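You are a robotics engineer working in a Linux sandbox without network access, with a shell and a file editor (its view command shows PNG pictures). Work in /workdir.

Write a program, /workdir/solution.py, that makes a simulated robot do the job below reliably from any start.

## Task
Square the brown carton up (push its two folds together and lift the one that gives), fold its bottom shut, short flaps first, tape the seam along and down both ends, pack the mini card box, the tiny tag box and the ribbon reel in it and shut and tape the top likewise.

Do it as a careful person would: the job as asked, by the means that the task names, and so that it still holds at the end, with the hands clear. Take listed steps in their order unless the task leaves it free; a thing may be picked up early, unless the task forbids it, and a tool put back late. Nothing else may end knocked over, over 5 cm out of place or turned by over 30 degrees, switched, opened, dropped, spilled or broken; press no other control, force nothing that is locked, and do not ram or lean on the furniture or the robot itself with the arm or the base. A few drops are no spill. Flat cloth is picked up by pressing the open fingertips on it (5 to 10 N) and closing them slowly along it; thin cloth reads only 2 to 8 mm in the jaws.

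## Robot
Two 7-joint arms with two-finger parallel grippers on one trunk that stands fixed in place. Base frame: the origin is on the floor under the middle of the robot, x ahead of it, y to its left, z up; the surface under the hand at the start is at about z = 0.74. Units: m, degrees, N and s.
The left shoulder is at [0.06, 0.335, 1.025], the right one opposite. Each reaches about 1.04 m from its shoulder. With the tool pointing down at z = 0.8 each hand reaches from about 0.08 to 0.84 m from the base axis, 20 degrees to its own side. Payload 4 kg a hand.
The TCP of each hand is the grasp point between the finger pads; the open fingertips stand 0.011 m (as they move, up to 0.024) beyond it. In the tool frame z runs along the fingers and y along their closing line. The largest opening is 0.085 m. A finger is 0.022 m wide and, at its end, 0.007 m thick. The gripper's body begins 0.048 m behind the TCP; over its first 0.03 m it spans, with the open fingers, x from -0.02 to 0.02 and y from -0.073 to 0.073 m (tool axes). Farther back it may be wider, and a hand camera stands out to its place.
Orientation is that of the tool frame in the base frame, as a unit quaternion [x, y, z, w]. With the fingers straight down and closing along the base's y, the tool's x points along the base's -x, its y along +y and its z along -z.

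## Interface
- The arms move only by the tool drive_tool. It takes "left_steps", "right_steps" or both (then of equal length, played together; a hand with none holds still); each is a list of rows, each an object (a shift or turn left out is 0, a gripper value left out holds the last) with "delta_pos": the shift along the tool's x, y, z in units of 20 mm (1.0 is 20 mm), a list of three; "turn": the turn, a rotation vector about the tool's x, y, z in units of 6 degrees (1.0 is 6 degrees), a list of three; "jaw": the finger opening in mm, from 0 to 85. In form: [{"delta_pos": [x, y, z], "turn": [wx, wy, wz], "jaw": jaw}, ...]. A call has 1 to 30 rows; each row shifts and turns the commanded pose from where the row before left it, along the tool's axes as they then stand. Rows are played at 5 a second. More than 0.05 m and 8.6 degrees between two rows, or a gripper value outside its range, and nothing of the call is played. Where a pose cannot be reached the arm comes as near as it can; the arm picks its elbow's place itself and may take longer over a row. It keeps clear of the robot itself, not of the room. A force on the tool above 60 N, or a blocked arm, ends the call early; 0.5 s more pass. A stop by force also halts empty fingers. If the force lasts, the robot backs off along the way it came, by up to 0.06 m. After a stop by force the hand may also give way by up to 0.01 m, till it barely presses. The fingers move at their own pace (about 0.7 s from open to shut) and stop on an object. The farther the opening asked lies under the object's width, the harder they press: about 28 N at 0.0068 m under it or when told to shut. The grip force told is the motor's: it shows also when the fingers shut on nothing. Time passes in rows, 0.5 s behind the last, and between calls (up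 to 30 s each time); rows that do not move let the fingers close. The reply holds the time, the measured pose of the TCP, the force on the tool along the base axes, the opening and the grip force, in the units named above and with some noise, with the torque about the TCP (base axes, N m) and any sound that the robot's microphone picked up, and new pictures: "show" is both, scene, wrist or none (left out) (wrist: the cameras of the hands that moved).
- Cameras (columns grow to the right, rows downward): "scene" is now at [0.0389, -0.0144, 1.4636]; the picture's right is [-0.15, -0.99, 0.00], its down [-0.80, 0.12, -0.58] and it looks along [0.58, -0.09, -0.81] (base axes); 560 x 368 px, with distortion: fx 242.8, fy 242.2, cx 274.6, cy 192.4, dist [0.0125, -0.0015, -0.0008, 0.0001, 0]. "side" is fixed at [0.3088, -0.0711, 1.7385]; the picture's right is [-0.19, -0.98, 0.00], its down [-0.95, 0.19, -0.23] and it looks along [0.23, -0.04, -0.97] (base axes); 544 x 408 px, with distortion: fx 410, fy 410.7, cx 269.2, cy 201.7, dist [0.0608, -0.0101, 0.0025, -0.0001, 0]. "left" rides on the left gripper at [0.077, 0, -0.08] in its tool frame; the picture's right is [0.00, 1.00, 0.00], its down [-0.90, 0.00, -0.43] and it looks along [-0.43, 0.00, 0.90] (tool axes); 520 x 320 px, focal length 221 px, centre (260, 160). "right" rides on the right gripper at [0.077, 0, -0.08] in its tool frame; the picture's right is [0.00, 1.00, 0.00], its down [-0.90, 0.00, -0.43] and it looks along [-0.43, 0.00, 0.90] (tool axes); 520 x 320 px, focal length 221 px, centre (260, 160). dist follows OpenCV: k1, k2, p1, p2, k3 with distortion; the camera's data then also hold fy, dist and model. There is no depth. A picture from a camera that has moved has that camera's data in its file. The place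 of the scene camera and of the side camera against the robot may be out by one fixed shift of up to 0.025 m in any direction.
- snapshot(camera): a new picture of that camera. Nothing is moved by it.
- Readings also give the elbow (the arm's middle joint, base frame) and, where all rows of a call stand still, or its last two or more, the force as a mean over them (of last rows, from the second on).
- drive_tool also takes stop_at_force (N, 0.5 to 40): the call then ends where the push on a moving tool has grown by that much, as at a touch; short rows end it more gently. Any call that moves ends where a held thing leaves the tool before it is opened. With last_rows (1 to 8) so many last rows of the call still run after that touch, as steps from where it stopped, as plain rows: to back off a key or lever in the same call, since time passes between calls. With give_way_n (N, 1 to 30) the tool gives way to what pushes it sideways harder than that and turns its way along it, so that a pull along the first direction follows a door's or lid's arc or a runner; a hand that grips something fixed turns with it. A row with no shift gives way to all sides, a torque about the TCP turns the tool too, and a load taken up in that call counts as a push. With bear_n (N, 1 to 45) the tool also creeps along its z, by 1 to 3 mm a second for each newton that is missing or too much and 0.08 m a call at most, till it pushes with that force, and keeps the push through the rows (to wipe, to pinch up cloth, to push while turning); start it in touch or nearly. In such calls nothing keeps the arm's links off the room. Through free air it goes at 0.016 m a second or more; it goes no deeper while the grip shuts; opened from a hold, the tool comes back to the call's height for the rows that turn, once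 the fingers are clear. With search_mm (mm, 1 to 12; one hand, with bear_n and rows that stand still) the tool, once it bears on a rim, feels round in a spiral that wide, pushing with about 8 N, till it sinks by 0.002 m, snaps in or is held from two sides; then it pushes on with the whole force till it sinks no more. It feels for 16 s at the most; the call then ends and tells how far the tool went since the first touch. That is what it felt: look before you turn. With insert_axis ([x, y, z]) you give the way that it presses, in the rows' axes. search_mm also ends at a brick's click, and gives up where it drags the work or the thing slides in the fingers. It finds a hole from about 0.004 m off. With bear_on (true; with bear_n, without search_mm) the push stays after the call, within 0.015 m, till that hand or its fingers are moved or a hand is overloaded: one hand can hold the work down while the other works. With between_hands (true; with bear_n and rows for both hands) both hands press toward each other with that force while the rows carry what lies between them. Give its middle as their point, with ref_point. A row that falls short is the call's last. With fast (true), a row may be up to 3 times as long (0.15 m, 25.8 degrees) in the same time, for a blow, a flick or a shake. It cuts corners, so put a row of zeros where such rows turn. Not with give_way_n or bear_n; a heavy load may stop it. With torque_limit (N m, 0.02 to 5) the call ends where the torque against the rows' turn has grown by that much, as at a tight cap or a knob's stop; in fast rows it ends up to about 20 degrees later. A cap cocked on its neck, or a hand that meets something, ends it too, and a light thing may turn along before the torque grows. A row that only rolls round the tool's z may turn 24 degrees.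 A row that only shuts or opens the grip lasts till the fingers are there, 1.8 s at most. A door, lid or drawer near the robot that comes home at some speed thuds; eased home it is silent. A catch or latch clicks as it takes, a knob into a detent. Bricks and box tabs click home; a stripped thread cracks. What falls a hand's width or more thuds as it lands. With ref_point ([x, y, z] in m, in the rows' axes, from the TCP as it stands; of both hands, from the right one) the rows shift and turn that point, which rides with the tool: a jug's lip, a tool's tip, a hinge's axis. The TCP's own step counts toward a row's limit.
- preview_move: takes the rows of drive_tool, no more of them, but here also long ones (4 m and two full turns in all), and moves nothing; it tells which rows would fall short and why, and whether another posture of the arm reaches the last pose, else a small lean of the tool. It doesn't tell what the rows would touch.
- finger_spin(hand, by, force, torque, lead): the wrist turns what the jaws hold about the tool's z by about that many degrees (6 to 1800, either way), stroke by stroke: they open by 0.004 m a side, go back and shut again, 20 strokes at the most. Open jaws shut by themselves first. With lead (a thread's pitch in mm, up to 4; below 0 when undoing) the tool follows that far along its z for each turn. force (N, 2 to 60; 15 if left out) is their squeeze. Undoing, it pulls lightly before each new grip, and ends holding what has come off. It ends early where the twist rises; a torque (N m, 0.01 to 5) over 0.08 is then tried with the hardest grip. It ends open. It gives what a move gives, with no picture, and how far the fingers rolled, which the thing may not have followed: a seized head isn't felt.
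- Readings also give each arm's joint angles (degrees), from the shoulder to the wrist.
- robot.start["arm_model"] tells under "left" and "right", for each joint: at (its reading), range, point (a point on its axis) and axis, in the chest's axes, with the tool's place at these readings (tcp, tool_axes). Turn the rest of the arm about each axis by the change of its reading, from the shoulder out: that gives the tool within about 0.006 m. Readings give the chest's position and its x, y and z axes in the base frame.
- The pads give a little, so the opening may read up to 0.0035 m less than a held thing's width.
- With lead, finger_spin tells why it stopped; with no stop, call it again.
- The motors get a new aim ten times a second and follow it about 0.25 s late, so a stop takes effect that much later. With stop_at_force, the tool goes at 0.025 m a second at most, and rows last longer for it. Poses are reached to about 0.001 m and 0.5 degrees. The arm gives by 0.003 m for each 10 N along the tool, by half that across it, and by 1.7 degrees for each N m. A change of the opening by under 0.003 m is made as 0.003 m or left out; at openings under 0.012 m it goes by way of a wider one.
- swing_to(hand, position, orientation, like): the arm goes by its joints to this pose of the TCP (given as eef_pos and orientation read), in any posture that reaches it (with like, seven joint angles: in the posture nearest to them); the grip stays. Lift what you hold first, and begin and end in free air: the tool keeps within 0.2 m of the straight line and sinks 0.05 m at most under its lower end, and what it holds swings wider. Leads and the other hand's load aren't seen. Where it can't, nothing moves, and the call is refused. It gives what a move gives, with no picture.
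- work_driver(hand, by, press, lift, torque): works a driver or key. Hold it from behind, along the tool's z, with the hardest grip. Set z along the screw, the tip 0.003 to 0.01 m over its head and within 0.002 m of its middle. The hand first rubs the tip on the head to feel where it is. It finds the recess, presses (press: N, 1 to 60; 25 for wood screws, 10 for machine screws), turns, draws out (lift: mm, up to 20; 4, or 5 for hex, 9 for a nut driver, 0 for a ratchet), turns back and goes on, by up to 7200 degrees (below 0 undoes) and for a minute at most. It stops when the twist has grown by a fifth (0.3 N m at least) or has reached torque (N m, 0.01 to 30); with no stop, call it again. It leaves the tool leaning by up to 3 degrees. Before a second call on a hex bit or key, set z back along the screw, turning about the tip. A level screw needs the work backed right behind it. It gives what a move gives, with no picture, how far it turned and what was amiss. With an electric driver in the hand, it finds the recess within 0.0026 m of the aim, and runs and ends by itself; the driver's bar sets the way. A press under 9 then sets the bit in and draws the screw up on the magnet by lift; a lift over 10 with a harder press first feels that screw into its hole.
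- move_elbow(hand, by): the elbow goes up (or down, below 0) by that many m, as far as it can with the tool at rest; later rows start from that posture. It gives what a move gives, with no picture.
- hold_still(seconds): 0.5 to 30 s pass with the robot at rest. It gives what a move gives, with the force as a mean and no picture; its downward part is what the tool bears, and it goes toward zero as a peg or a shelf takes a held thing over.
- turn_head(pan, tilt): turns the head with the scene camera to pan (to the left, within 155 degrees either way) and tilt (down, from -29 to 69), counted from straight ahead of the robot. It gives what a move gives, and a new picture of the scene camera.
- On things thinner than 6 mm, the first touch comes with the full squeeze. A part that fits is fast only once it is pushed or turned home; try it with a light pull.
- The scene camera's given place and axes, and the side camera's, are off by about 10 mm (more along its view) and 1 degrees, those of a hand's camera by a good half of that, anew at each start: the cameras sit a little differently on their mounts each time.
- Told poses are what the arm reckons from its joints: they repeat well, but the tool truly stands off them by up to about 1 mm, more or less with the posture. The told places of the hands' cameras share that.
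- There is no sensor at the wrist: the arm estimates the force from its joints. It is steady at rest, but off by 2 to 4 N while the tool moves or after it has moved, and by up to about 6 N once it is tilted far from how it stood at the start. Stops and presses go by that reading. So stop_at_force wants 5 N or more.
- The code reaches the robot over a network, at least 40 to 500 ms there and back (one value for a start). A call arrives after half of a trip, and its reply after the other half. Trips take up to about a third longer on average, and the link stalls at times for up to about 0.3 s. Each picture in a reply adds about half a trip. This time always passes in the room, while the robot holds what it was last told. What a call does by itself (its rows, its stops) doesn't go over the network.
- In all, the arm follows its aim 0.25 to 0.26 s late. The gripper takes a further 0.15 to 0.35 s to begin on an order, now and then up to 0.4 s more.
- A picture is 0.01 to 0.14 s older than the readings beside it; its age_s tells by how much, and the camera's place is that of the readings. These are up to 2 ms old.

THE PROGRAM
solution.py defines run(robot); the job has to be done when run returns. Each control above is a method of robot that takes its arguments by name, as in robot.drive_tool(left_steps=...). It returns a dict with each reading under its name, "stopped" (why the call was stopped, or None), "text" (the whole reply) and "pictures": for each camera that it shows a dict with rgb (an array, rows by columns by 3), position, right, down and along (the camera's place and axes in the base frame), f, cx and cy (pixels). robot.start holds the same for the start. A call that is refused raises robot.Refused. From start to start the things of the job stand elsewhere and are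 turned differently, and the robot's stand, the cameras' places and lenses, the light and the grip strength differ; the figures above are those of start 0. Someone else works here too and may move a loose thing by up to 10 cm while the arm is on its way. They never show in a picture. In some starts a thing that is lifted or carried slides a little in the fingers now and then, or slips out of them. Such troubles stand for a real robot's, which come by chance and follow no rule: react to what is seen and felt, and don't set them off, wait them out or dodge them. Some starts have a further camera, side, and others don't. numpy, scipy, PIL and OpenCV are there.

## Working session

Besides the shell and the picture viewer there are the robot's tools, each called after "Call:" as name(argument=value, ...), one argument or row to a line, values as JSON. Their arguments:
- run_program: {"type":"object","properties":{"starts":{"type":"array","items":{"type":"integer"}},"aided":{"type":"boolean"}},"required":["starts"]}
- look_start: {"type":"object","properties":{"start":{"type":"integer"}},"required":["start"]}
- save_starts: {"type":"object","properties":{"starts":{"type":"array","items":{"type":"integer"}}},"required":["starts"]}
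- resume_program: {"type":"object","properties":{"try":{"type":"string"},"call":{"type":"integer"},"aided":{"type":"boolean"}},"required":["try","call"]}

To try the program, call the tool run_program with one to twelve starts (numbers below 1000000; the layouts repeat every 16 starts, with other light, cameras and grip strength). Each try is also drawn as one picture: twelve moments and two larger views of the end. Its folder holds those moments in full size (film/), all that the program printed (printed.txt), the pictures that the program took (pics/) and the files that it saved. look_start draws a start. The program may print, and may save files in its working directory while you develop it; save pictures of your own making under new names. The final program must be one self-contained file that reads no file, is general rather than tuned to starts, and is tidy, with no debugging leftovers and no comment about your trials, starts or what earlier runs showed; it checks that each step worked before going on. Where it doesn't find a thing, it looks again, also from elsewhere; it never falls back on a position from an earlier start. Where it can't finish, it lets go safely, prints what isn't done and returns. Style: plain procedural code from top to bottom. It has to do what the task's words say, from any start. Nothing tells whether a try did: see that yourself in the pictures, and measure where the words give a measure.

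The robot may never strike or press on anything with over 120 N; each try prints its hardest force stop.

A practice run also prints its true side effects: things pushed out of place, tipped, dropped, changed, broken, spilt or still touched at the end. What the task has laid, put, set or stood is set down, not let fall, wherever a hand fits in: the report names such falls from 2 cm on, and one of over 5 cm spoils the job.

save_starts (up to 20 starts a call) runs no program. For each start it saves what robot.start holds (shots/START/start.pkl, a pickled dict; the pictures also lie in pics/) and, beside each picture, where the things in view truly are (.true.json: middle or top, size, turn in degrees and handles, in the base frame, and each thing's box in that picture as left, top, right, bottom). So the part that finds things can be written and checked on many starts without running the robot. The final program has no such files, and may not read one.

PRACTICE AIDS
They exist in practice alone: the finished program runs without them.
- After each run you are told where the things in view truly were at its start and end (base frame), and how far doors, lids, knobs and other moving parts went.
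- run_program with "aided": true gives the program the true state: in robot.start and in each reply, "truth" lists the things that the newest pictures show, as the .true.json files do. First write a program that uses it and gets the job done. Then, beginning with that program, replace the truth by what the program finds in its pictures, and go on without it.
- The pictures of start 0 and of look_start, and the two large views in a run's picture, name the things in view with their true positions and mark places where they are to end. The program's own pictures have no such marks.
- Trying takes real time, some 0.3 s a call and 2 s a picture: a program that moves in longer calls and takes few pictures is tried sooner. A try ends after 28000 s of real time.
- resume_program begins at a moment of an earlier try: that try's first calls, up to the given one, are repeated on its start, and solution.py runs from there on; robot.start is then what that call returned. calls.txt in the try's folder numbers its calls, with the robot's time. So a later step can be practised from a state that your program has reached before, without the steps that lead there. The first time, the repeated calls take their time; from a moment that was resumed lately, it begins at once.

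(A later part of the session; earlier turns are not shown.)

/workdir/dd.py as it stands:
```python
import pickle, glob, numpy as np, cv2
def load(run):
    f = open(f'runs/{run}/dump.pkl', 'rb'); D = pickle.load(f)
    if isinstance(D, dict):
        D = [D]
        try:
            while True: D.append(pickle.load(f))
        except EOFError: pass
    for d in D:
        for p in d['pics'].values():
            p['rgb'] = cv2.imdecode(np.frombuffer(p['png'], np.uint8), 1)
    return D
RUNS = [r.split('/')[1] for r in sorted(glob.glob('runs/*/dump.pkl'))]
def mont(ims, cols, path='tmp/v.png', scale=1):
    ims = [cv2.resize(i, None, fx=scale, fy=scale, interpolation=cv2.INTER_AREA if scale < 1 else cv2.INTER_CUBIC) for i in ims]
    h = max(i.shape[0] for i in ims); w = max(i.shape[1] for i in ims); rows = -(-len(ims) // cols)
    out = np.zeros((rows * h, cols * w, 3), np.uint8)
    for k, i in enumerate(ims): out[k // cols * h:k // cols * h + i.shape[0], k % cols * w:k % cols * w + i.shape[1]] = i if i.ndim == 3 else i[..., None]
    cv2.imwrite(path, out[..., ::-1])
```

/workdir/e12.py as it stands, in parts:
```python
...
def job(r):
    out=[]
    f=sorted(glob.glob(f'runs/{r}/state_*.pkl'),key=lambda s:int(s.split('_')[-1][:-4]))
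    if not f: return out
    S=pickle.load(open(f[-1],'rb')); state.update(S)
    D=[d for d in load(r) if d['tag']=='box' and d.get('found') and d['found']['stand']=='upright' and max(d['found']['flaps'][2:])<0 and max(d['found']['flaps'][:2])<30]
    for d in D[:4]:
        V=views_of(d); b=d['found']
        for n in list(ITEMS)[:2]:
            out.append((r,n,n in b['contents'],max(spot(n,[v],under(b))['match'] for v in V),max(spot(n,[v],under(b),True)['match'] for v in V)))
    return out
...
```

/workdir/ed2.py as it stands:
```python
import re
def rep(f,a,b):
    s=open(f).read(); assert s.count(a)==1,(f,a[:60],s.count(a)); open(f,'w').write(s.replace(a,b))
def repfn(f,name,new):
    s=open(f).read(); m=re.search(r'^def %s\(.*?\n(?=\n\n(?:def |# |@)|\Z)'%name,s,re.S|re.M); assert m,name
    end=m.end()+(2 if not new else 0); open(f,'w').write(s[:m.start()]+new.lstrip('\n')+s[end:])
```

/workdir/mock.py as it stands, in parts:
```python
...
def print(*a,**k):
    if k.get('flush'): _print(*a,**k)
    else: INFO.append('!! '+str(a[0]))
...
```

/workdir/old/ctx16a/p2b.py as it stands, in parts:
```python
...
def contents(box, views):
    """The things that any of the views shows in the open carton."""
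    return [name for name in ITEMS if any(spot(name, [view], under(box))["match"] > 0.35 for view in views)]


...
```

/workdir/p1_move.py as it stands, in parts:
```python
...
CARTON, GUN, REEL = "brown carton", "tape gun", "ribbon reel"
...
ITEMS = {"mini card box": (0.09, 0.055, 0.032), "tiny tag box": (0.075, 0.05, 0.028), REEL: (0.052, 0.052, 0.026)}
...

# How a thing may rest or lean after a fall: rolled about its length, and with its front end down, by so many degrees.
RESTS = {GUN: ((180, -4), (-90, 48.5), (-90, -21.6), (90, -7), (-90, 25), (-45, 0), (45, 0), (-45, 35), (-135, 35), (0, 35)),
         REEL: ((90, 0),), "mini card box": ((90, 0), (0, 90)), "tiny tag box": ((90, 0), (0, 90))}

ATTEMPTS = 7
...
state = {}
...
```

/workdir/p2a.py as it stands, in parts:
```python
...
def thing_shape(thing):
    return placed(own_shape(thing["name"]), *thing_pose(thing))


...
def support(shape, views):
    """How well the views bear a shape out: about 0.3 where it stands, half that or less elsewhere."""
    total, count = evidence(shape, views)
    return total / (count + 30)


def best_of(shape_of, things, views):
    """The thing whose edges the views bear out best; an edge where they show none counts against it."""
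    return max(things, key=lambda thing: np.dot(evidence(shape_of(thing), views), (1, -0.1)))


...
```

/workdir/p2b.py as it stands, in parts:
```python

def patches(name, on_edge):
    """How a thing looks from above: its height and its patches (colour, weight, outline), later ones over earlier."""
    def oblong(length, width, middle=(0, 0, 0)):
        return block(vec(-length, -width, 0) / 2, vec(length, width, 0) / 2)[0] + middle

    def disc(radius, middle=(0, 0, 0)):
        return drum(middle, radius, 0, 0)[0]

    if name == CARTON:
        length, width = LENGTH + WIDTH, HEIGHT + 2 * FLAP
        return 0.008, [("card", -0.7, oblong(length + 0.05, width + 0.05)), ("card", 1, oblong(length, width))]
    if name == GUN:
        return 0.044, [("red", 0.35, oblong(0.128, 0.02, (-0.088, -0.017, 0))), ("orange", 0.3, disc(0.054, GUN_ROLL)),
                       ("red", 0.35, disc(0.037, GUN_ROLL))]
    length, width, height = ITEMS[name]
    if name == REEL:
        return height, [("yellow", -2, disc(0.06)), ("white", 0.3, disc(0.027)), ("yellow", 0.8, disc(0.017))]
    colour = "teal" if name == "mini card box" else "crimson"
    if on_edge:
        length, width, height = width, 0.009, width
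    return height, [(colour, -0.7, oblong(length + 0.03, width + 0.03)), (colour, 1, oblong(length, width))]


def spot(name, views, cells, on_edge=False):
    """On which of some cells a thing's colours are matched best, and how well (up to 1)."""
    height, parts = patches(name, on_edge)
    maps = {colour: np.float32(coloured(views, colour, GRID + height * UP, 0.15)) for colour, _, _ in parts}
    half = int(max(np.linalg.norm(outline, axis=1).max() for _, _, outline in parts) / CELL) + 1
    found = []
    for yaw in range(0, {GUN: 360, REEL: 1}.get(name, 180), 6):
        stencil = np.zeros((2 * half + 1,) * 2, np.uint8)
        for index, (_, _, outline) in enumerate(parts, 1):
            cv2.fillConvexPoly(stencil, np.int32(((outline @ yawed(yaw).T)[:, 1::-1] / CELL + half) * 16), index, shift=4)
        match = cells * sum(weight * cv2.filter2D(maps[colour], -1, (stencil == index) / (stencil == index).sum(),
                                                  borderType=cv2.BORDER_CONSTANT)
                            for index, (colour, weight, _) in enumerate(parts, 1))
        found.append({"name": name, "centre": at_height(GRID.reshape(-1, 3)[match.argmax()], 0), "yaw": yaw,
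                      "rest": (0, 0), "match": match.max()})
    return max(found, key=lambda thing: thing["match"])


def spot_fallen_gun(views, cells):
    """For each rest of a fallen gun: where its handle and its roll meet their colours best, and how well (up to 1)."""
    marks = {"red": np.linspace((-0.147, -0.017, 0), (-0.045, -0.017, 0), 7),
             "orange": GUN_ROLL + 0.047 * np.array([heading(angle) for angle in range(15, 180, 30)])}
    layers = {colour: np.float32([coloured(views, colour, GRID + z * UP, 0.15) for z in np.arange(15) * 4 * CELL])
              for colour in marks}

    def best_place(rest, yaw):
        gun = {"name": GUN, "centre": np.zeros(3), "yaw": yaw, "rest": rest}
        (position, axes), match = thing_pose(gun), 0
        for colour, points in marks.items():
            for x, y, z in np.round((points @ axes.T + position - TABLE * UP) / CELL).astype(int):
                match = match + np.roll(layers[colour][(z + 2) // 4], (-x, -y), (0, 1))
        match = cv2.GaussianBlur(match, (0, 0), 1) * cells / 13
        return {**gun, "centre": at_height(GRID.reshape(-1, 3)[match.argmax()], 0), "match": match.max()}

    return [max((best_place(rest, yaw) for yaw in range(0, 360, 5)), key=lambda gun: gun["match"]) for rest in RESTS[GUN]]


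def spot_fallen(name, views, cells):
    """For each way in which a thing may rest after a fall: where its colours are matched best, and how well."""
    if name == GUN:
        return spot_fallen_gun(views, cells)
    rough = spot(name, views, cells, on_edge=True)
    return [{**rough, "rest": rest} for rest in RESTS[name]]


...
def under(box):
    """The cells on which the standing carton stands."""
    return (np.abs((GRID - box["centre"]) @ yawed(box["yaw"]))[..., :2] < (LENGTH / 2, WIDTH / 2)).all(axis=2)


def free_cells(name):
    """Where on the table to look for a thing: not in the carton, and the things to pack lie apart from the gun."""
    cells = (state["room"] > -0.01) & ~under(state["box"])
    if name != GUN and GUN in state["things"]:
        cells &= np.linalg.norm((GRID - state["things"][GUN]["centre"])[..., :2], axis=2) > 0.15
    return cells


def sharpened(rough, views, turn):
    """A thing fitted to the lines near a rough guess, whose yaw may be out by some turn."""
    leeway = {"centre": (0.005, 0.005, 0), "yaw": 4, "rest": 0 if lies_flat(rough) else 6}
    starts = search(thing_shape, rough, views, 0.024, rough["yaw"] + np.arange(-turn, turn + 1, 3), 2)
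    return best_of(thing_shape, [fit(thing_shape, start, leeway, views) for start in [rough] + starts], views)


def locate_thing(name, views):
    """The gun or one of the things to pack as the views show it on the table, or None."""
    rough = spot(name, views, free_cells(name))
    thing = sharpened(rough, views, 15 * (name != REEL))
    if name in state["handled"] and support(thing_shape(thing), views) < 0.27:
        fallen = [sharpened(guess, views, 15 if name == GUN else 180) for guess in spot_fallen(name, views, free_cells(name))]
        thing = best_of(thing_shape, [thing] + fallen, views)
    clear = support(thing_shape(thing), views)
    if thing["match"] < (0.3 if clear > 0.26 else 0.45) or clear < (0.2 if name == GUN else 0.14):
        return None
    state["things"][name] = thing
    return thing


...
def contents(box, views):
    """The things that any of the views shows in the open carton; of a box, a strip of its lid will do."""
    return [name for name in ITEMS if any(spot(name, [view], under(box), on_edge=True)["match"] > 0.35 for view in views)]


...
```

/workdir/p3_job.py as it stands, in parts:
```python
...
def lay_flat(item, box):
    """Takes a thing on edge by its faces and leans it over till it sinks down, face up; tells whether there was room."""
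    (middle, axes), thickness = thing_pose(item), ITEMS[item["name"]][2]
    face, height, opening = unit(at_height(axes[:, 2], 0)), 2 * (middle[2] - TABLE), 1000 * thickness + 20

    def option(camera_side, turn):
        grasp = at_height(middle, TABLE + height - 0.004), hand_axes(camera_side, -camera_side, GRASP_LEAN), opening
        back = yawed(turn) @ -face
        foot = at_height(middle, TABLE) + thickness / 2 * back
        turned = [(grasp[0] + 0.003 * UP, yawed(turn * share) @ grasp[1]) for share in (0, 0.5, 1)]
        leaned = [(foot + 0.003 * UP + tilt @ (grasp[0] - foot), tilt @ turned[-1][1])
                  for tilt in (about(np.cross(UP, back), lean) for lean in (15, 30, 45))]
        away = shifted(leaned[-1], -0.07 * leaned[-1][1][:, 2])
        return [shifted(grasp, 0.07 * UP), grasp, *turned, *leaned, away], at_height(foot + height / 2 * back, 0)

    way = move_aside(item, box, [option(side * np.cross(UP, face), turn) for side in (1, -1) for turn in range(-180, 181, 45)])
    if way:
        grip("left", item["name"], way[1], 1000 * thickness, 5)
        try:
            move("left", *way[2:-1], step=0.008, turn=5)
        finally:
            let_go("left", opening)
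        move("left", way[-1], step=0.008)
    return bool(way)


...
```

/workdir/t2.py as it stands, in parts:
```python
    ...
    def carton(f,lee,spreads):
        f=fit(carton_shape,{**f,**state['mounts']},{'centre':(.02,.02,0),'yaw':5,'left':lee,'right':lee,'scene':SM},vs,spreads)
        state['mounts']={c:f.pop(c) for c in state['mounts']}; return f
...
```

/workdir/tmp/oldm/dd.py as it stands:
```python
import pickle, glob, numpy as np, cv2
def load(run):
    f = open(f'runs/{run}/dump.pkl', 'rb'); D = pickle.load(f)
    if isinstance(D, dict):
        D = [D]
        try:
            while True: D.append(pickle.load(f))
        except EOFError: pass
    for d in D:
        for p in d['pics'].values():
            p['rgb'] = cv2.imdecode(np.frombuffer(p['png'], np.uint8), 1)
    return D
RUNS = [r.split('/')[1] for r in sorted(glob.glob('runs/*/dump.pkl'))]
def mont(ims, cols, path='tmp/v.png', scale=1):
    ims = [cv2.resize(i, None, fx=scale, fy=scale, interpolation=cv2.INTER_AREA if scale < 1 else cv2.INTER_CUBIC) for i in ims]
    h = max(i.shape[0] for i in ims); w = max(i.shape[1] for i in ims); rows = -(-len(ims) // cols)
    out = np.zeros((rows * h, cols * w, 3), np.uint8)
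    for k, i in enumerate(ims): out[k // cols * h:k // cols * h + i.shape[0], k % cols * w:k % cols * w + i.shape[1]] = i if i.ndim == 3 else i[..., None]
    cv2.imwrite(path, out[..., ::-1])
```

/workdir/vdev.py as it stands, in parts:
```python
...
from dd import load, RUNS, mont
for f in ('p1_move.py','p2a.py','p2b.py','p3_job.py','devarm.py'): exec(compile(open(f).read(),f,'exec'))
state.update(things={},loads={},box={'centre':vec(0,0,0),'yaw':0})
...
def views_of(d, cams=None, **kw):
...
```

Call:
run_program(
  starts=[430,427,418,420],
  aided=true,
)

```text
start 430: the program ran to its end; ended at 349 s after 123 calls; force stops 0; side effects: none; picture: runs/058_start430/film.png
truly, at the start (base frame, m): brown carton middle [0.431, -0.161, 0.742], turned -21.0 degrees; mini card box middle [0.616, 0.067, 0.756], turned 98.0 degrees; brown carton inside top [0.417, -0.198, 0.811], turned -21.0 degrees; tiny tag box middle [0.343, 0.062, 0.754], turned -54.0 degrees; ribbon reel middle [0.451, 0.032, 0.753], turned 25.0 degrees; brown carton back bottom flap middle [0.528, -0.285, 0.75], turned to 0.0 degrees (shut 90.0, open 0.0); brown carton front bottom flap middle [0.402, -0.236, 0.742], turned to 0.0 degrees (shut 90.0, open 0.0); brown carton back wall middle [0.557, -0.21, 0.75], turned to 178.0 degrees (shut 90.0, open 0.0); brown carton left bottom flap middle [0.378, -0.222, 0.748], turned to 0.0 degrees (shut 90.0, open 0.0); brown carton left wall middle [0.405, -0.151, 0.748], turned to 2.0 degrees (shut 90.0, open 0.0); brown carton back top flap middle [0.586, -0.136, 0.75], turned to 0.0 degrees (shut 90.0, open 0.0); brown carton front top flap middle [0.46, -0.087, 0.742], turned to 0.0 degrees (shut 90.0, open 0.0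); brown carton left top flap middle [0.433, -0.08, 0.748], turned to 0.0 degrees (shut 90.0, open 0.0); carton leaflet middle [0.792, -0.284, 0.873], turned -87.0 degrees; red tape gun middle [0.51, -0.546, 0.769], turned 8.0 degrees
truly, at the end (base frame, m): brown carton middle [0.431, -0.161, 0.742], turned -21.0 degrees; mini card box middle [0.616, 0.067, 0.756], turned 98.0 degrees; brown carton inside top [0.417, -0.198, 0.811], turned -21.0 degrees; tiny tag box middle [0.378, 0.086, 0.765], turned -63.0 degrees; ribbon reel middle [0.491, 0.051, 0.753], turned 37.0 degrees; red tape gun middle [0.51, -0.546, 0.769], turned 8.0 degrees
truly, parts that move: brown carton back bottom flap turns from 90 (shut) to 0 (open) degrees: 0 at the start, 0 to 0 on the way, 0 at the end; brown carton front bottom flap turns from 90 (shut) to 0 (open) degrees: 0 at the start, 0 to 0 on the way, 0 at the end; brown carton back wall turns from 90 (shut) to 0 (open) degrees: 178 at the start, 178 to 178 on the way, 178 at the end; brown carton left bottom flap turns from 90 (shut) to 0 (open) degrees: 0 at the start, 0 to 0 on the way, 0 at the end; brown carton left wall turns from 90 (shut) to 0 (open) degrees: 2 at the start, 2 to 2 on the way, 2 at the end; brown carton back top flap turns from 90 (shut) to 0 (open) degrees: 0 at the start, 0 to 0 on the way, 0 at the end; brown carton front top flap turns from 90 (shut) to 0 (open) degrees: 0 at the start, 0 to 0 on the way, 0 at the end; brown carton left top flap turns from 90 (shut) to 0 (open) degrees: 0 at the start, 0 to 0 on the way, 0 at the end
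quick tiny tag box the fingers didn't close on the tiny tag box
quick ribbon reel the ribbon reel is nowhere to be seen
Given up: quick test over. Not done: square the carton up, shut and tape its bottom, pack the three things, shut and tape its top.

start 427: the program ran to its end; ended at 283 s after 102 calls; force stops 0; side effects: none; picture: runs/058_start427/film.png
truly, at the start (base frame, m): brown carton middle [0.502, -0.164, 0.742], turned -100.0 degrees; mini card box middle [0.521, 0.003, 0.756], turned -85.0 degrees; brown carton inside top [0.463, -0.157, 0.811], turned -100.0 degrees; tiny tag box middle [0.622, 0.082, 0.754], turned -178.0 degrees; ribbon reel middle [0.635, -0.028, 0.753], turned 131.0 degrees; brown carton back wall middle [0.478, -0.296, 0.75], turned to 178.0 degrees (shut 90.0, open 0.0); brown carton back bottom flap middle [0.4, -0.282, 0.75], turned to 0.0 degrees (shut 90.0, open 0.0); brown carton back top flap middle [0.557, -0.311, 0.75], turned to 0.0 degrees (shut 90.0, open 0.0); brown carton left wall middle [0.507, -0.136, 0.748], turned to 2.0 degrees (shut 90.0, open 0.0); brown carton left bottom flap middle [0.432, -0.123, 0.748], turned to 0.0 degrees (shut 90.0, open 0.0); brown carton front bottom flap middle [0.424, -0.149, 0.742], turned to 0.0 degrees (shut 90.0, open 0.0); brown carton left top flap middle [0.582, -0.15, 0.748], turned to 0.0 degrees (shut 90.0, open 0.0); brown carton front top flap middle [0.581, -0.178, 0.742], turned to 0.0 degrees (shut 90.0, open 0.0); red tape gun middle [0.571, -0.515, 0.769], turned -5.0 degrees
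truly, at the end (base frame, m): brown carton middle [0.502, -0.164, 0.742], turned -100.0 degrees; mini card box middle [0.511, -0.002, 0.756], turned -89.0 degrees; brown carton inside top [0.463, -0.157, 0.811], turned -100.0 degrees; tiny tag box middle [0.597, 0.05, 0.754], turned -51.0 degrees; ribbon reel middle [0.635, -0.028, 0.753], turned 131.0 degrees; red tape gun middle [0.571, -0.515, 0.769], turned -5.0 degrees
truly, parts that move: brown carton back wall turns from 90 (shut) to 0 (open) degrees: 178 at the start, 178 to 178 on the way, 178 at the end; brown carton back bottom flap turns from 90 (shut) to 0 (open) degrees: 0 at the start, 0 to 0 on the way, 0 at the end; brown carton back top flap turns from 90 (shut) to 0 (open) degrees: 0 at the start, 0 to 0 on the way, 0 at the end; brown carton left wall turns from 90 (shut) to 0 (open) degrees: 2 at the start, 2 to 2 on the way, 2 at the end; brown carton left bottom flap turns from 90 (shut) to 0 (open) degrees: 0 at the start, 0 to 0 on the way, 0 at the end; brown carton front bottom flap turns from 90 (shut) to 0 (open) degrees: 0 at the start, 0 to 0 on the way, 0 at the end; brown carton left top flap turns from 90 (shut) to 0 (open) degrees: 0 at the start, 0 to 0 on the way, 0 at the end; brown carton front top flap turns from 90 (shut) to 0 (open) degrees: 0 at the start, 0 to 0 on the way, 0 at the end
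Given up: quick test over. Not done: square the carton up, shut and tape its bottom, pack the three things, shut and tape its top.

start 418: the program ran to its end; ended at 390 s after 136 calls; force stops 0; side effects: none; picture: runs/058_start418/film.png
truly, at the start (base frame, m): brown carton middle [0.425, -0.06, 0.742], turned -102.0 degrees; mini card box middle [0.477, 0.156, 0.756], turned -95.0 degrees; brown carton inside top [0.387, -0.053, 0.811], turned -102.0 degrees; tiny tag box middle [0.382, 0.115, 0.754], turned 128.0 degrees; ribbon reel middle [0.593, 0.057, 0.753], turned -128.0 degrees; brown carton back top flap middle [0.477, -0.209, 0.75], turned to 0.0 degrees (shut 90.0, open 0.0); red tape gun middle [0.462, -0.389, 0.769], turned 16.0 degrees; brown carton back wall middle [0.398, -0.193, 0.75], turned to 178.0 degrees (shut 90.0, open 0.0); brown carton back bottom flap middle [0.32, -0.177, 0.75], turned to 0.0 degrees (shut 90.0, open 0.0); brown carton front top flap middle [0.504, -0.077, 0.742], turned to 0.0 degrees (shut 90.0, open 0.0); brown carton left top flap middle [0.506, -0.049, 0.748], turned to 0.0 degrees (shut 90.0, open 0.0); brown carton left wall middle [0.431, -0.033, 0.748], turned to 2.0 degrees (shut 90.0, open 0.0); carton leaflet middle [0.793, -0.139, 0.873], turned -88.0 degrees; brown carton front bottom flap middle [0.347, -0.044, 0.742], turned to 0.0 degrees (shut 90.0, open 0.0); brown carton left bottom flap middle [0.356, -0.018, 0.748], turned to 0.0 degrees (shut 90.0, open 0.0)
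truly, at the end (base frame, m): mini card box middle [0.477, 0.156, 0.756], turned -95.0 degrees; brown carton inside top [0.387, -0.053, 0.811], turned -102.0 degrees; tiny tag box middle [0.41, 0.082, 0.754], turned -149.0 degrees; ribbon reel middle [0.571, 0.088, 0.753], turned 101.0 degrees; red tape gun middle [0.462, -0.389, 0.769], turned 16.0 degrees
truly, parts that move: brown carton back top flap turns from 90 (shut) to 0 (open) degrees: 0 at the start, 0 to 0 on the way, 0 at the end; brown carton back wall turns from 90 (shut) to 0 (open) degrees: 178 at the start, 178 to 178 on the way, 178 at the end; brown carton back bottom flap turns from 90 (shut) to 0 (open) degrees: 0 at the start, 0 to 0 on the way, 0 at the end; brown carton front top flap turns from 90 (shut) to 0 (open) degrees: 0 at the start, 0 to 0 on the way, 0 at the end; brown carton left top flap turns from 90 (shut) to 0 (open) degrees: 0 at the start, 0 to 0 on the way, 0 at the end; brown carton left wall turns from 90 (shut) to 0 (open) degrees: 2 at the start, 2 to 2 on the way, 2 at the end; brown carton front bottom flap turns from 90 (shut) to 0 (open) degrees: 0 at the start, 0 to 0 on the way, 0 at the end; brown carton left bottom flap turns from 90 (shut) to 0 (open) degrees: 0 at the start, 0 to 0 on the way, 0 at the end
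quick ribbon reel the ribbon reel is nowhere to be seen
Given up: quick test over. Not done: square the carton up, shut and tape its bottom, pack the three things, shut and tape its top.

start 420: the program ran to its end; ended at 332 s after 131 calls; force stops 0; side effects: none; picture: runs/058_start420/film.png
truly, at the start (base frame, m): brown carton middle [0.496, -0.151, 0.742], turned -90.0 degrees; mini card box middle [0.635, 0.071, 0.756], turned 21.0 degrees; brown carton inside top [0.456, -0.151, 0.811], turned -90.0 degrees; tiny tag box middle [0.327, 0.001, 0.754], turned -179.0 degrees; ribbon reel middle [0.493, 0.04, 0.753], turned -120.0 degrees; brown carton back wall middle [0.496, -0.286, 0.75], turned to 178.0 degrees (shut 90.0, open 0.0); brown carton back top flap middle [0.576, -0.286, 0.75], turned to 0.0 degrees (shut 90.0, open 0.0); brown carton back bottom flap middle [0.416, -0.286, 0.75], turned to 0.0 degrees (shut 90.0, open 0.0); red tape gun middle [0.448, -0.507, 0.769], turned 23.0 degrees; brown carton front top flap middle [0.576, -0.151, 0.742], turned to 0.0 degrees (shut 90.0, open 0.0); brown carton left wall middle [0.496, -0.123, 0.748], turned to 2.0 degrees (shut 90.0, open 0.0); brown carton left top flap middle [0.572, -0.123, 0.748], turned to 0.0 degrees (shut 90.0, open 0.0); brown carton front bottom flap middle [0.416, -0.151, 0.742], turned to 0.0 degrees (shut 90.0, open 0.0); brown carton left bottom flap middle [0.419, -0.123, 0.748], turned to 0.0 degrees (shut 90.0, open 0.0); carton leaflet middle [0.823, -0.16, 0.873], turned -88.0 degrees
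truly, at the end (base frame, m): brown carton middle [0.496, -0.151, 0.742], turned -90.0 degrees; mini card box middle [0.635, 0.071, 0.756], turned 21.0 degrees; brown carton inside top [0.456, -0.151, 0.811], turned -90.0 degrees; tiny tag box middle [0.365, 0.003, 0.754], turned 97.0 degrees; ribbon reel middle [0.503, 0.08, 0.753], turned 109.0 degrees; red tape gun middle [0.448, -0.507, 0.769], turned 23.0 degrees
truly, parts that move: brown carton back wall turns from 90 (shut) to 0 (open) degrees: 178 at the start, 178 to 178 on the way, 178 at the end; brown carton back top flap turns from 90 (shut) to 0 (open) degrees: 0 at the start, 0 to 0 on the way, 0 at the end; brown carton back bottom flap turns from 90 (shut) to 0 (open) degrees: 0 at the start, 0 to 0 on the way, 0 at the end; brown carton front top flap turns from 90 (shut) to 0 (open) degrees: 0 at the start, 0 to 0 on the way, 0 at the end; brown carton left wall turns from 90 (shut) to 0 (open) degrees: 2 at the start, 2 to 2 on the way, 2 at the end; brown carton left top flap turns from 90 (shut) to 0 (open) degrees: 0 at the start, 0 to 0 on the way, 0 at the end; brown carton front bottom flap turns from 90 (shut) to 0 (open) degrees: 0 at the start, 0 to 0 on the way, 0 at the end; brown carton left bottom flap turns from 90 (shut) to 0 (open) degrees: 0 at the start, 0 to 0 on the way, 0 at the end
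Given up: quick test over. Not done: square the carton up, shut and tape its bottom, pack the three things, shut and tape its top.
```

```bash
cd /workdir; for s in 430 427 418 420; do echo == $s; grep -E "^>>" runs/058_start$s/log.txt | sed -n '/put on edge tiny/,$p' | sed 's/card .*| tag/tag/; s/| tape.*//' | cut -c1-150 | grep -v "None ?" | head -24; done; grep -E "lay_flat" runs/058_start430/log.txt | cut -c1-170
```

```text
== 430
>> put on edge tiny tag box 0.0
>> on edge tag [0.344, 0.061, 0.765] y-55 t90 | reel [0.451, 0.032, 0.753] y25 t0 
>> #50 tiny tag box s0.34 m0.75 [0.347 0.058] y125 r[91. -7.] e [ 3 -3] 0
>> #55 tiny tag box s0.33 m0.62 [0.347 0.058] y125 r[91. -2.] e [ 3 -3] 0
>> #56 aside tiny tag box [91. -2.] True [0.347 0.058] -> [0.34  0.018] cpu 0.2
>> !!! #60 quick tiny tag box the fingers didn't close on the tiny tag box
>> after tag [0.393, 0.081, 0.765] y-56 t90 | reel [0.451, 0.032, 0.753] y25 t0 
>> #65 ribbon reel s0.28 m0.73 [0.452 0.031] y0 r[0. 0.] e [ 1 -1] -0
>> put on edge ribbon reel 0.0
>> on edge tag [0.378, 0.086, 0.765] y-63 t90 | reel [0.451, 0.033, 0.766] y-60 t90 
>> #81 ribbon reel s0.23 m0.58 [0.451 0.037] y-60 r[90. -0.] e [0 4] -0
>> #86 ribbon reel s0.26 m0.63 [0.453 0.029] y120 r[89. -2.] e [ 2 -4] 0
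>> #88 aside ribbon reel [89. -2.] True [0.453 0.029] -> [0.487 0.049] cpu 0.6
>> !!! #119 quick ribbon reel the ribbon reel is nowhere to be seen
>> after tag [0.378, 0.086, 0.765] y-63 t90 | reel [0.491, 0.051, 0.753] y37 t180 
>> !!! #121 Given up: quick test over. Not done: square the carton up, shut and tape its bottom, pack the three things, shut and tape its top.
>> END real 307 s tag [0.378, 0.086, 0.765] y-63 t90 | reel [0.491, 0.051, 0.753] y37 t180 
== 427
>> put on edge tiny tag box 0.0
>> on edge tag [0.623, 0.081, 0.765] y-178 t90 | reel [0.635, -0.028, 0.753] y131 t0 
>> #47 tiny tag box s0.29 m0.74 [0.623 0.083] y3 r[92. -5.] e [0 2] 1
>> #52 tiny tag box s0.31 m0.56 [0.624 0.081] y2 r[89. -1.] e [1 0] 0
>> #55 aside tiny tag box [89. -1.] True [0.624 0.081] -> [0.598 0.052] cpu 0.8
>> #67 tiny tag box s0.37 m0.80 [0.597 0.05 ] y129 r[0. 0.] e [1 0] -0
>> again s0.24
>> picked tiny tag box tag [0.596, 0.05, 0.803] y-51 t0 | reel [0.635, -0.028, 0.753] y131 t0 
>> after tag [0.597, 0.05, 0.754] y-51 t0 | reel [0.635, -0.028, 0.753] y131 t0 
>> #85 ribbon reel s0.28 m0.96 [ 0.635 -0.027] y3 r[0. 0.] e [0 1] 0
>> put on edge ribbon reel 0.139
>> #87 ribbon reel s0.27 m0.96 [ 0.636 -0.027] y1 r[0. 0.] e [1 1] 0
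>> again s0.34
>> picked ribbon reel tag [0.597, 0.05, 0.754] y-51 t0 | reel [0.635, -0.027, 0.804] y131 t0 
>> after tag [0.597, 0.05, 0.754] y-51 t0 | reel [0.635, -0.028, 0.753] y131 t0 
>> !!! #99 Given up: quick test over. Not done: square the carton up, shut and tape its bottom, pack the three things, shut and tape its top.
>> END real 252 s tag [0.597, 0.05, 0.754] y-51 t0 | reel [0.635, -0.028, 0.753] y131 t0 
== 418
>> put on edge tiny tag box 0.0
>> on edge tag [0.384, 0.115, 0.765] y128 t90 | reel [0.593, 0.057, 0.753] y-128 t0 
>> #51 tiny tag box s0.29 m0.76 [0.383 0.114] y129 r[93. -1.] e [-1 -1] 1
>> #56 tiny tag box s0.32 m0.52 [0.386 0.115] y128 r[88. -1.] e [2 0] 0
>> #57 aside tiny tag box [88. -1.] True [0.386 0.115] -> [0.411 0.084] cpu 0.9
>> #68 tiny tag box s0.37 m0.83 [0.411 0.083] y30 r[0. 0.] e [2 0] -1
>> again s0.28
>> picked tiny tag box tag [0.41, 0.083, 0.804] y-149 t0 | reel [0.593, 0.057, 0.753] y-128 t0 
>> after tag [0.41, 0.082, 0.754] y-149 t0 | reel [0.593, 0.057, 0.753] y-128 t0 
>> #82 ribbon reel s0.30 m0.93 [0.594 0.057] y0 r[0. 0.] e [1 0] -0
>> put on edge ribbon reel 0.0
>> on edge tag [0.41, 0.082, 0.754] y-149 t0 | reel [0.594, 0.057, 0.766] y-60 t90 
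>> #98 ribbon reel s0.24 m0.60 [0.597 0.062] y-59 r[95.  0.] e [3 5] 0
>> #103 ribbon reel s0.21 m0.58 [0.6   0.055] y-58 r[94.  1.] e [ 6 -2] 0
>> #104 aside ribbon reel [94.  1.] True [0.6   0.055] -> [0.579 0.089] cpu 0.2
>> !!! #132 quick ribbon reel the ribbon reel is nowhere to be seen
>> after tag [0.41, 0.082, 0.754] y-149 t0 | reel [0.571, 0.088, 0.753] y101 t180 
>> !!! #134 Given up: quick test over. Not done: square the carton up, shut and tape its bottom, pack the three things, shut and tape its top.
>> END real 343 s tag [0.41, 0.082, 0.754] y-149 t0 | reel [0.571, 0.088, 0.753] y101 t180 
== 420
>> put on edge tiny tag box 0.0
>> on edge tag [0.327, 0.001, 0.765] y-180 t90 | reel [0.493, 0.04, 0.753] y-120 t0 
>> #51 tiny tag box s0.29 m0.64 [0.328 0.005] y-0 r[97. -3.] e [1 4] -0
>> #58 tiny tag box s0.29 m0.78 [0.327 0.001] y1 r[91.  2.] e [0 0] 1
>> #59 aside tiny tag box [91.  2.] True [0.327 0.001] -> [0.367 0.002] cpu 0.3
>> #70 tiny tag box s0.34 m0.82 [0.366 0.004] y97 r[0. 0.] e [0 1] 0
>> again s0.29
>> picked tiny tag box tag [0.366, 0.003, 0.804] y97 t0 | reel [0.493, 0.04, 0.753] y-120 t0 
>> STOPPED stopped in row 8 (left hand): the force on the tool changed by as much as was asked; the commanded pose now lies on the row's line, as far 
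>> after tag [0.366, 0.003, 0.754] y97 t0 | reel [0.493, 0.04, 0.753] y-120 t0 
>> #84 ribbon reel s0.31 m0.46 [0.493 0.041] y1 r[0. 0.] e [0 1] -0
>> put on edge ribbon reel 0.0
>> on edge tag [0.365, 0.003, 0.754] y97 t0 | reel [0.493, 0.042, 0.766] y-59 t90 
>> #98 ribbon reel s0.25 m0.59 [0.49  0.046] y122 r[89.  0.] e [-3  4] 0
>> #103 ribbon reel s0.27 m0.58 [0.493 0.04 ] y121 r[90. -0.] e [ 0 -2] -0
>> #104 aside ribbon reel [90. -0.] True [0.493 0.04 ] -> [0.503 0.078] cpu 0.3
>> #116 ribbon reel s0.31 m0.69 [0.503 0.081] y-0 r[0. 0.] e [0 1] 0
>> again s0.33
>> picked ribbon reel tag [0.365, 0.003, 0.754] y97 t0 | reel [0.503, 0.08, 0.803] y109 t0 
>> after tag [0.365, 0.003, 0.754] y97 t0 | reel [0.503, 0.08, 0.753] y109 t0 
>> !!! #128 Given up: quick test over. Not done: square the carton up, shut and tape its bottom, pack the three things, shut and tape its top.
>> END real 293 s tag [0.365, 0.003, 0.754] y97 t0 | reel [0.503, 0.08, 0.753] y109 t0 
 #56 t174 _quick.pick_up.lay_flat.move_aside.move_aside.reach:385 l [0.346 0.058 0.86 ] e [0 0 1] 0.3 F [-2 -1  2] T [ 0.3 -0.4  0.3] g48.4 q [ 30  21 -14 125   7  21   6
 #57 t178 _quick.pick_up.lay_flat.grip:1545 l [0.346 0.058 0.789] e [-1  0  0] 0.3 F [-2 -1  1] T [ 0.1 -0.4  0.2] g48.4 q [ 35  31  -8 129  10   6   4]
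 #58 t180 _quick.pick_up.lay_flat.grip.set_jaws:332 l [0.346 0.058 0.79 ] e [0 0 0] 0.3 F [-2 -1  1] T [ 0.1 -0.4  0.2] g23.2 q [ 35  31  -8 129  10   6   4]
 #60 t182 _quick.pick_up.lay_flat.grip.set_jaws:332 l [0.346 0.058 0.79 ] e [0 0 0] 0.3 F [-2 -1  1] T [ 0.2 -0.5  0.2] g48.4 q [ 35  31  -8 129  10   6   4]
 #87 t255 _quick.pick_up.lay_flat.move_aside.move_aside.reach:385 l [0.452 0.029 0.857] e [ 0 -1 -1] 0.3 F [-2 -2  0] T [ 0.3 -0.4 -0.1] g46.0 q [  46   45   10   77   -2
 #88 t256 _quick.pick_up.lay_flat.move_aside.move_aside.reach.settle:340 l [0.452 0.029 0.859] e [0 0 1] 0.3 F [-1 -2  0] T [ 0.3 -0.2 -0.2] g46.0 q [  46   45   10   77 
 #89 t260 _quick.pick_up.lay_flat.grip:1545 l [0.453 0.029 0.789] e [0 0 1] 0.3 F [ 0 -2  1] T [ 0.4 -0.1  0. ] g46.0 q [  46   51   10   80   -3   63 -157]
 #90 t262 _quick.pick_up.lay_flat.grip.set_jaws:332 l [0.453 0.029 0.789] e [0 0 1] 0.3 F [-1 -2  1] T [ 0.4 -0.1  0. ] g26.0 q [  46   50   10   80   -3   63 -157]
 #93 t274 _quick.pick_up.lay_flat:1937 l [0.486 0.048 0.788] e [0 0 2] 0.5 F [0 0 2] T [ 0.4 -0.2  0.1] g26.0 q [-17  80 -66  75  22  67  21]
 #94 t275 _quick.pick_up.lay_flat.let_go.set_jaws:332 l [0.486 0.048 0.788] e [0 0 1] 0.4 F [0 0 2] T [ 0.4 -0.3  0.1] g46.0 q [-17  80 -66  75  22  67  20]
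 #96 t279 _quick.pick_up.lay_flat:1940 l [0.519 0.087 0.836] e [0 0 2] 0.4 F [ 0 -1  1] T [ 0.3 -0.3 -0.1] g46.0 q [-19  77 -68  68  21  77  22]
```

```bash
cd /workdir; cat > e8.py <<'E'
from dd import *
ims=[]
for r in ('058_start430','058_start418'):
    D=load(r); I=[d for d in D if d['tag']=='item' and d.get('name')=='ribbon reel']
    L=[d for d in I if d['found'] is None]; F=[d for d in I if d['found'] is not None]
    ims+= [F[-1]['pics']['left']['rgb'], L[0]['pics']['left']['rgb'], L[1]['pics'].get('scene',L[1]['pics']['left'])['rgb']]
mont(ims,3,scale=1.1)
E
python3 e8.py
```

```text
(no output)
```

View /workdir/tmp/v.png

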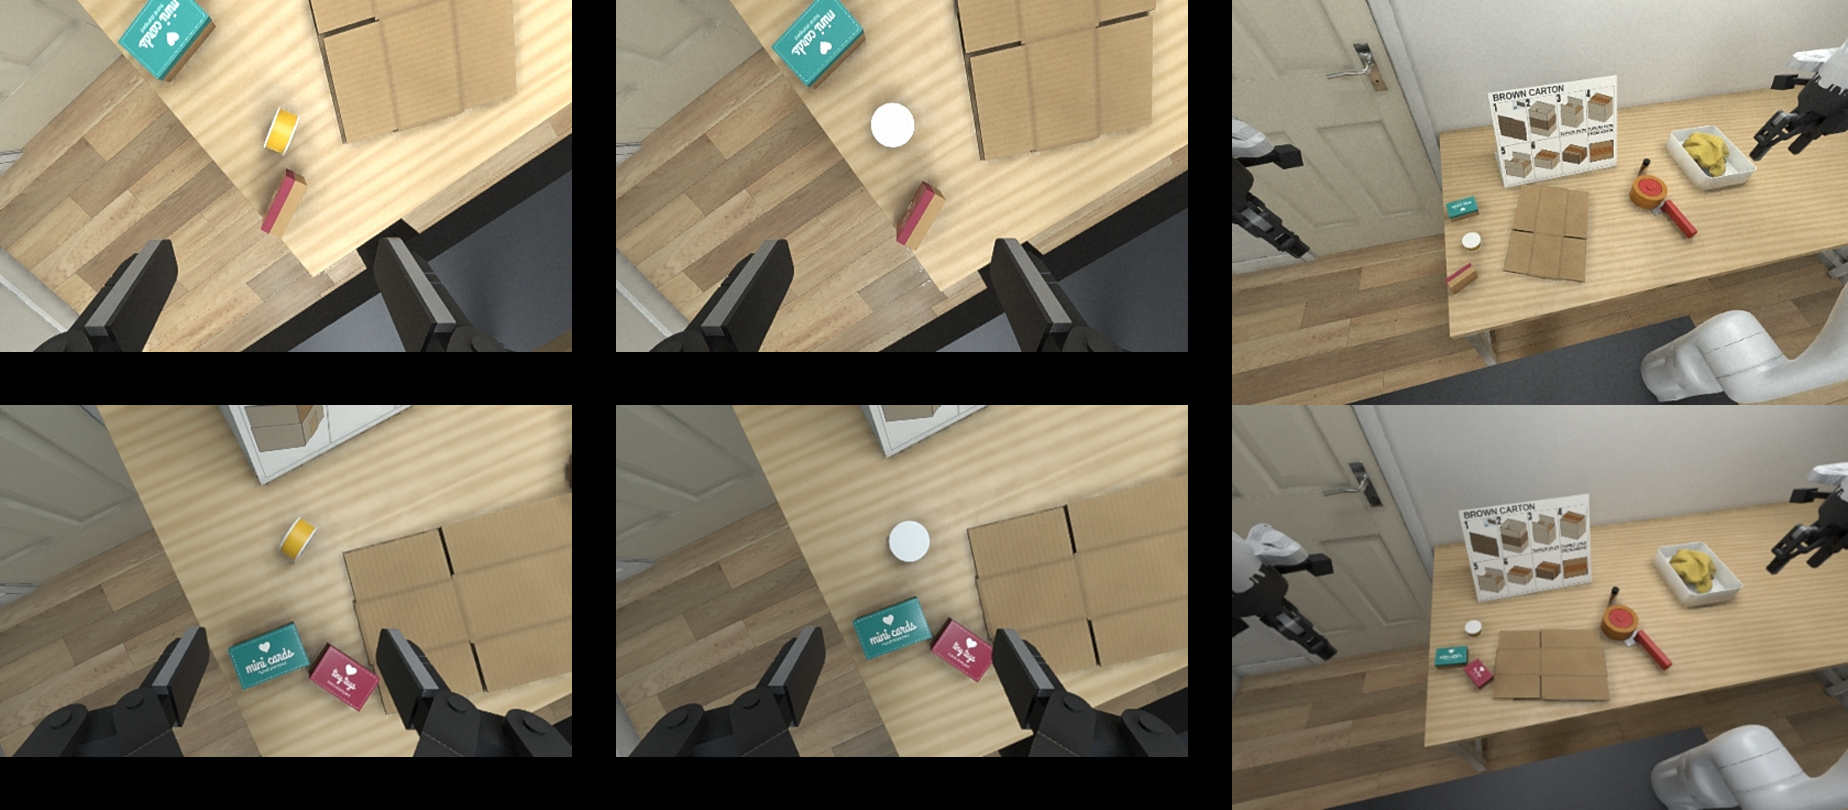

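```bash
cd /workdir; export OMP_NUM_THREADS=1 OPENBLAS_NUM_THREADS=1; cat > e14.py <<'E'
from ed2 import *
rep('p1_move.py','''# How a thing may rest or lean after a fall: rolled about its length, and with its front end down, by so many degrees.
RESTS = {GUN: ((180, -4), (-90, 48.5), (-90, -21.6), (90, -7), (-90, 25), (-45, 0), (45, 0), (-45, 35), (-135, 35), (0, 35)),
         REEL: ((90, 0),), "mini card box": ((90, 0), (0, 90)), "tiny tag box": ((90, 0), (0, 90))}
''','''# A thing's rest tells by how many degrees it is rolled about its length and has its front end down. After a fall:
GUN_RESTS = ((180, -4), (-90, 48.5), (-90, -21.6), (90, -7), (-90, 25), (-45, 0), (45, 0), (-45, 35), (-135, 35), (0, 35))
''')
rep('p2b.py','for rest in RESTS[GUN]]','for rest in GUN_RESTS]')
rep('p2b.py','''def patches(name, on_edge):
    """How a thing looks from above: its height and its patches (colour, weight, outline), later ones over earlier."""''','''def patches(name, fallen):
    """How a thing looks from above: its height and its patches (colour, weight, outline), later ones over earlier.

    A fallen box shows only the rim of its lid, and a fallen reel its blank back.
    """''')
rep('p2b.py','''    if name == REEL:
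        return height, [("yellow"''','''    if name == REEL and fallen:
        return height, [("white", -1.5, disc(0.045)), ("white", 1, disc(0.026))]
    if name == REEL:
        return height, [("yellow"''')
rep('p2b.py','    if on_edge:\n','    if fallen:\n')
rep('p2b.py','def spot(name, views, cells, on_edge=False):','def spot(name, views, cells, fallen=False):')
rep('p2b.py','patches(name, on_edge)','patches(name, fallen)')
rep('p2b.py','''    rough = spot(name, views, cells, on_edge=True)
    return [{**rough, "rest": rest} for rest in RESTS[name]]
''','''    rough = spot(name, views, cells, fallen=True)
    if name == REEL:
        return [rough, {**spot(name, views, cells), "rest": (90, 0)}]
    return [{**rough, "rest": rest} for rest in ((90, 0), (0, 90))]
''')
rep('p2b.py','''    rough = spot(name, views, free_cells(name))
    thing = sharpened(rough, views, 15 * (name != REEL))
    if name in state["handled"] and support(thing_shape(thing), views) < 0.27:
''','''    thing = sharpened(spot(name, views, free_cells(name)), views, 15 * (name != REEL))
    if name in state["handled"] and (thing["match"] < 0.35 or support(thing_shape(thing), views) < 0.27):
''')
rep('p2b.py','best_of(thing_shape, [thing] + fallen, views)','best_of(thing_shape, [thing] * int(thing["match"] >= 0.35) + fallen, views)')
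rep('p2b.py','''    """The things that any of the views shows in the open carton; of a box, a strip of its lid will do."""
    return [name for name in ITEMS if any(spot(name, [view], under(box), on_edge=True)["match"] > 0.35 for view in views)]''','''    """The things that any of the views shows in the open carton."""
    return [name for name in ITEMS
            if any(spot(name, [view], under(box), fallen)["match"] > 0.35 for view in views for fallen in (False, True))]''')
rep('p3_job.py','''and leans it over till it sinks down, face up; tells''','''and leans it till it sinks over, lid up; tells''')
E
python3 e14.py; grep -n "RESTS" p*.py mock.py
cat > e9.py <<'E'
exec(open('vdev.py').read())
import glob
from multiprocessing import Pool
def job(r):
    out=[]
    f=sorted(glob.glob(f'runs/{r}/state_*.pkl'),key=lambda s:int(s.split('_')[-1][:-4]))
    if not f: return out
    S=pickle.load(open(f[-1],'rb')); state.update(S); name=REEL; state['handled']={name}
    D=load(r); I=[d for d in D if d['tag']=='item' and d.get('name')==name][-11:]
    for d in I:
        V=views_of(d);  t=d['truth'][name]
        b=locate_thing(name,V)
        out.append((r,d['call'],list(d['pics']),t.get('tilt',0),'m %.2f %.2f'%(spot(name,V,free_cells(name))['match'],spot(name,V,free_cells(name),True)['match']), b and ('s%.2f m%.2f'%(support(thing_shape(b),V),b['match']),np.round(b['rest']),'e',((b['centre']-t['centre'])[:2]*1000).round())))
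    return out
for o in Pool(2).imap(job,('058_start430','058_start418','058_start420')):
    for l in o: print(*l)
E
time python3 e9.py; sed -i "s/for n in list(ITEMS)\[:2\]:/for n in [REEL]:/" e12.py; time python3 e12.py
```

```text
p1_move.py:30:GUN_RESTS = ((180, -4), (-90, 48.5), (-90, -21.6), (90, -7), (-90, 25), (-45, 0), (45, 0), (-45, 35), (-135, 35), (0, 35))
p2b.py:65:    return [max((best_place(rest, yaw) for yaw in range(0, 360, 5)), key=lambda gun: gun["match"]) for rest in GUN_RESTS]
058_start430 65 ['scene', 'left'] 0 m 0.69 0.56 ('s0.25 m0.69', array([0., 0.]), 'e', array([ 1., -1.]))
058_start430 81 ['left'] 90 m 0.58 0.09 ('s0.23 m0.58', array([90., -0.]), 'e', array([-0.,  4.]))
058_start430 86 ['scene', 'left'] 90 m 0.63 0.54 ('s0.26 m0.63', array([89., -2.]), 'e', array([ 2., -4.]))
058_start430 100 ['left'] 180 m 0.21 0.92 ('s0.18 m0.92', array([0., 0.]), 'e', array([ 2., -1.]))
058_start430 106 ['scene', 'left'] 180 m 0.28 0.89 ('s0.16 m0.89', array([0., 0.]), 'e', array([ 4., -6.]))
058_start430 109 ['left'] 180 m 0.17 0.90 ('s0.24 m0.90', array([0., 0.]), 'e', array([ 1., -1.]))
058_start430 111 ['left'] 180 m 0.20 0.90 ('s0.22 m0.90', array([0., 0.]), 'e', array([ 1., -2.]))
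058_start430 113 ['left'] 180 m 0.30 0.28 None
058_start430 115 ['left'] 180 m 0.22 0.87 ('s0.20 m0.87', array([0., 0.]), 'e', array([ 2., -1.]))
058_start430 117 ['left'] 180 m 0.20 0.90 ('s0.23 m0.90', array([0., 0.]), 'e', array([ 2., -2.]))
058_start430 119 ['left'] 180 m 0.22 0.43 None
058_start418 82 ['scene', 'left'] 0 m 0.67 0.47 ('s0.24 m0.67', array([0., 0.]), 'e', array([1., 0.]))
058_start418 98 ['left'] 90 m 0.60 0.44 ('s0.24 m0.60', array([95.,  0.]), 'e', array([3., 5.]))
058_start418 103 ['scene', 'left'] 90 m 0.58 0.47 ('s0.21 m0.58', array([94.,  1.]), 'e', array([ 6., -2.]))
058_start418 115 ['left'] 180 m 0.22 0.95 ('s0.26 m0.95', array([0., 0.]), 'e', array([ 1., -1.]))
058_start418 120 ['scene', 'left'] 180 m 0.23 0.85 ('s0.24 m0.85', array([0., 0.]), 'e', array([ 1., -1.]))
058_start418 122 ['left'] 180 m 0.08 0.51 ('s0.18 m0.51', array([0., 0.]), 'e', array([ 0., -0.]))
058_start418 124 ['left'] 180 m 0.24 0.86 ('s0.20 m0.86', array([0., 0.]), 'e', array([ 0., -1.]))
058_start418 126 ['left'] 180 m 0.29 0.50 None
058_start418 128 ['left'] 180 m 0.22 0.96 ('s0.25 m0.96', array([0., 0.]), 'e', array([ 2., -1.]))
058_start418 130 ['left'] 180 m 0.30 0.42 None
058_start418 132 ['left'] 180 m 0.20 0.36 None
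058_start420 84 ['scene', 'left'] 0 m 0.36 0.48 None
058_start420 98 ['left'] 90 m 0.59 0.07 ('s0.25 m0.59', array([89.,  0.]), 'e', array([-3.,  4.]))
058_start420 103 ['scene', 'left'] 90 m 0.58 0.48 ('s0.27 m0.58', array([90., -0.]), 'e', array([ 0., -2.]))
058_start420 116 ['left'] 0 m 0.69 0.39 ('s0.31 m0.69', array([0., 0.]), 'e', array([-0.,  1.]))
ribbon reel False 71 flat [0.     0.1252 0.1981 0.2709] edge [0.     0.3981 0.5343 0.5633]
ribbon reel True 17 flat [0.7019 0.8299 0.9283 0.9284] edge [0.3043 0.3911 0.4482 0.4837]
real	0m33.824s
user	0m57.268s
sys	0m0.795s

real	1m38.992s
user	2m58.176s
sys	0m2.537s
```

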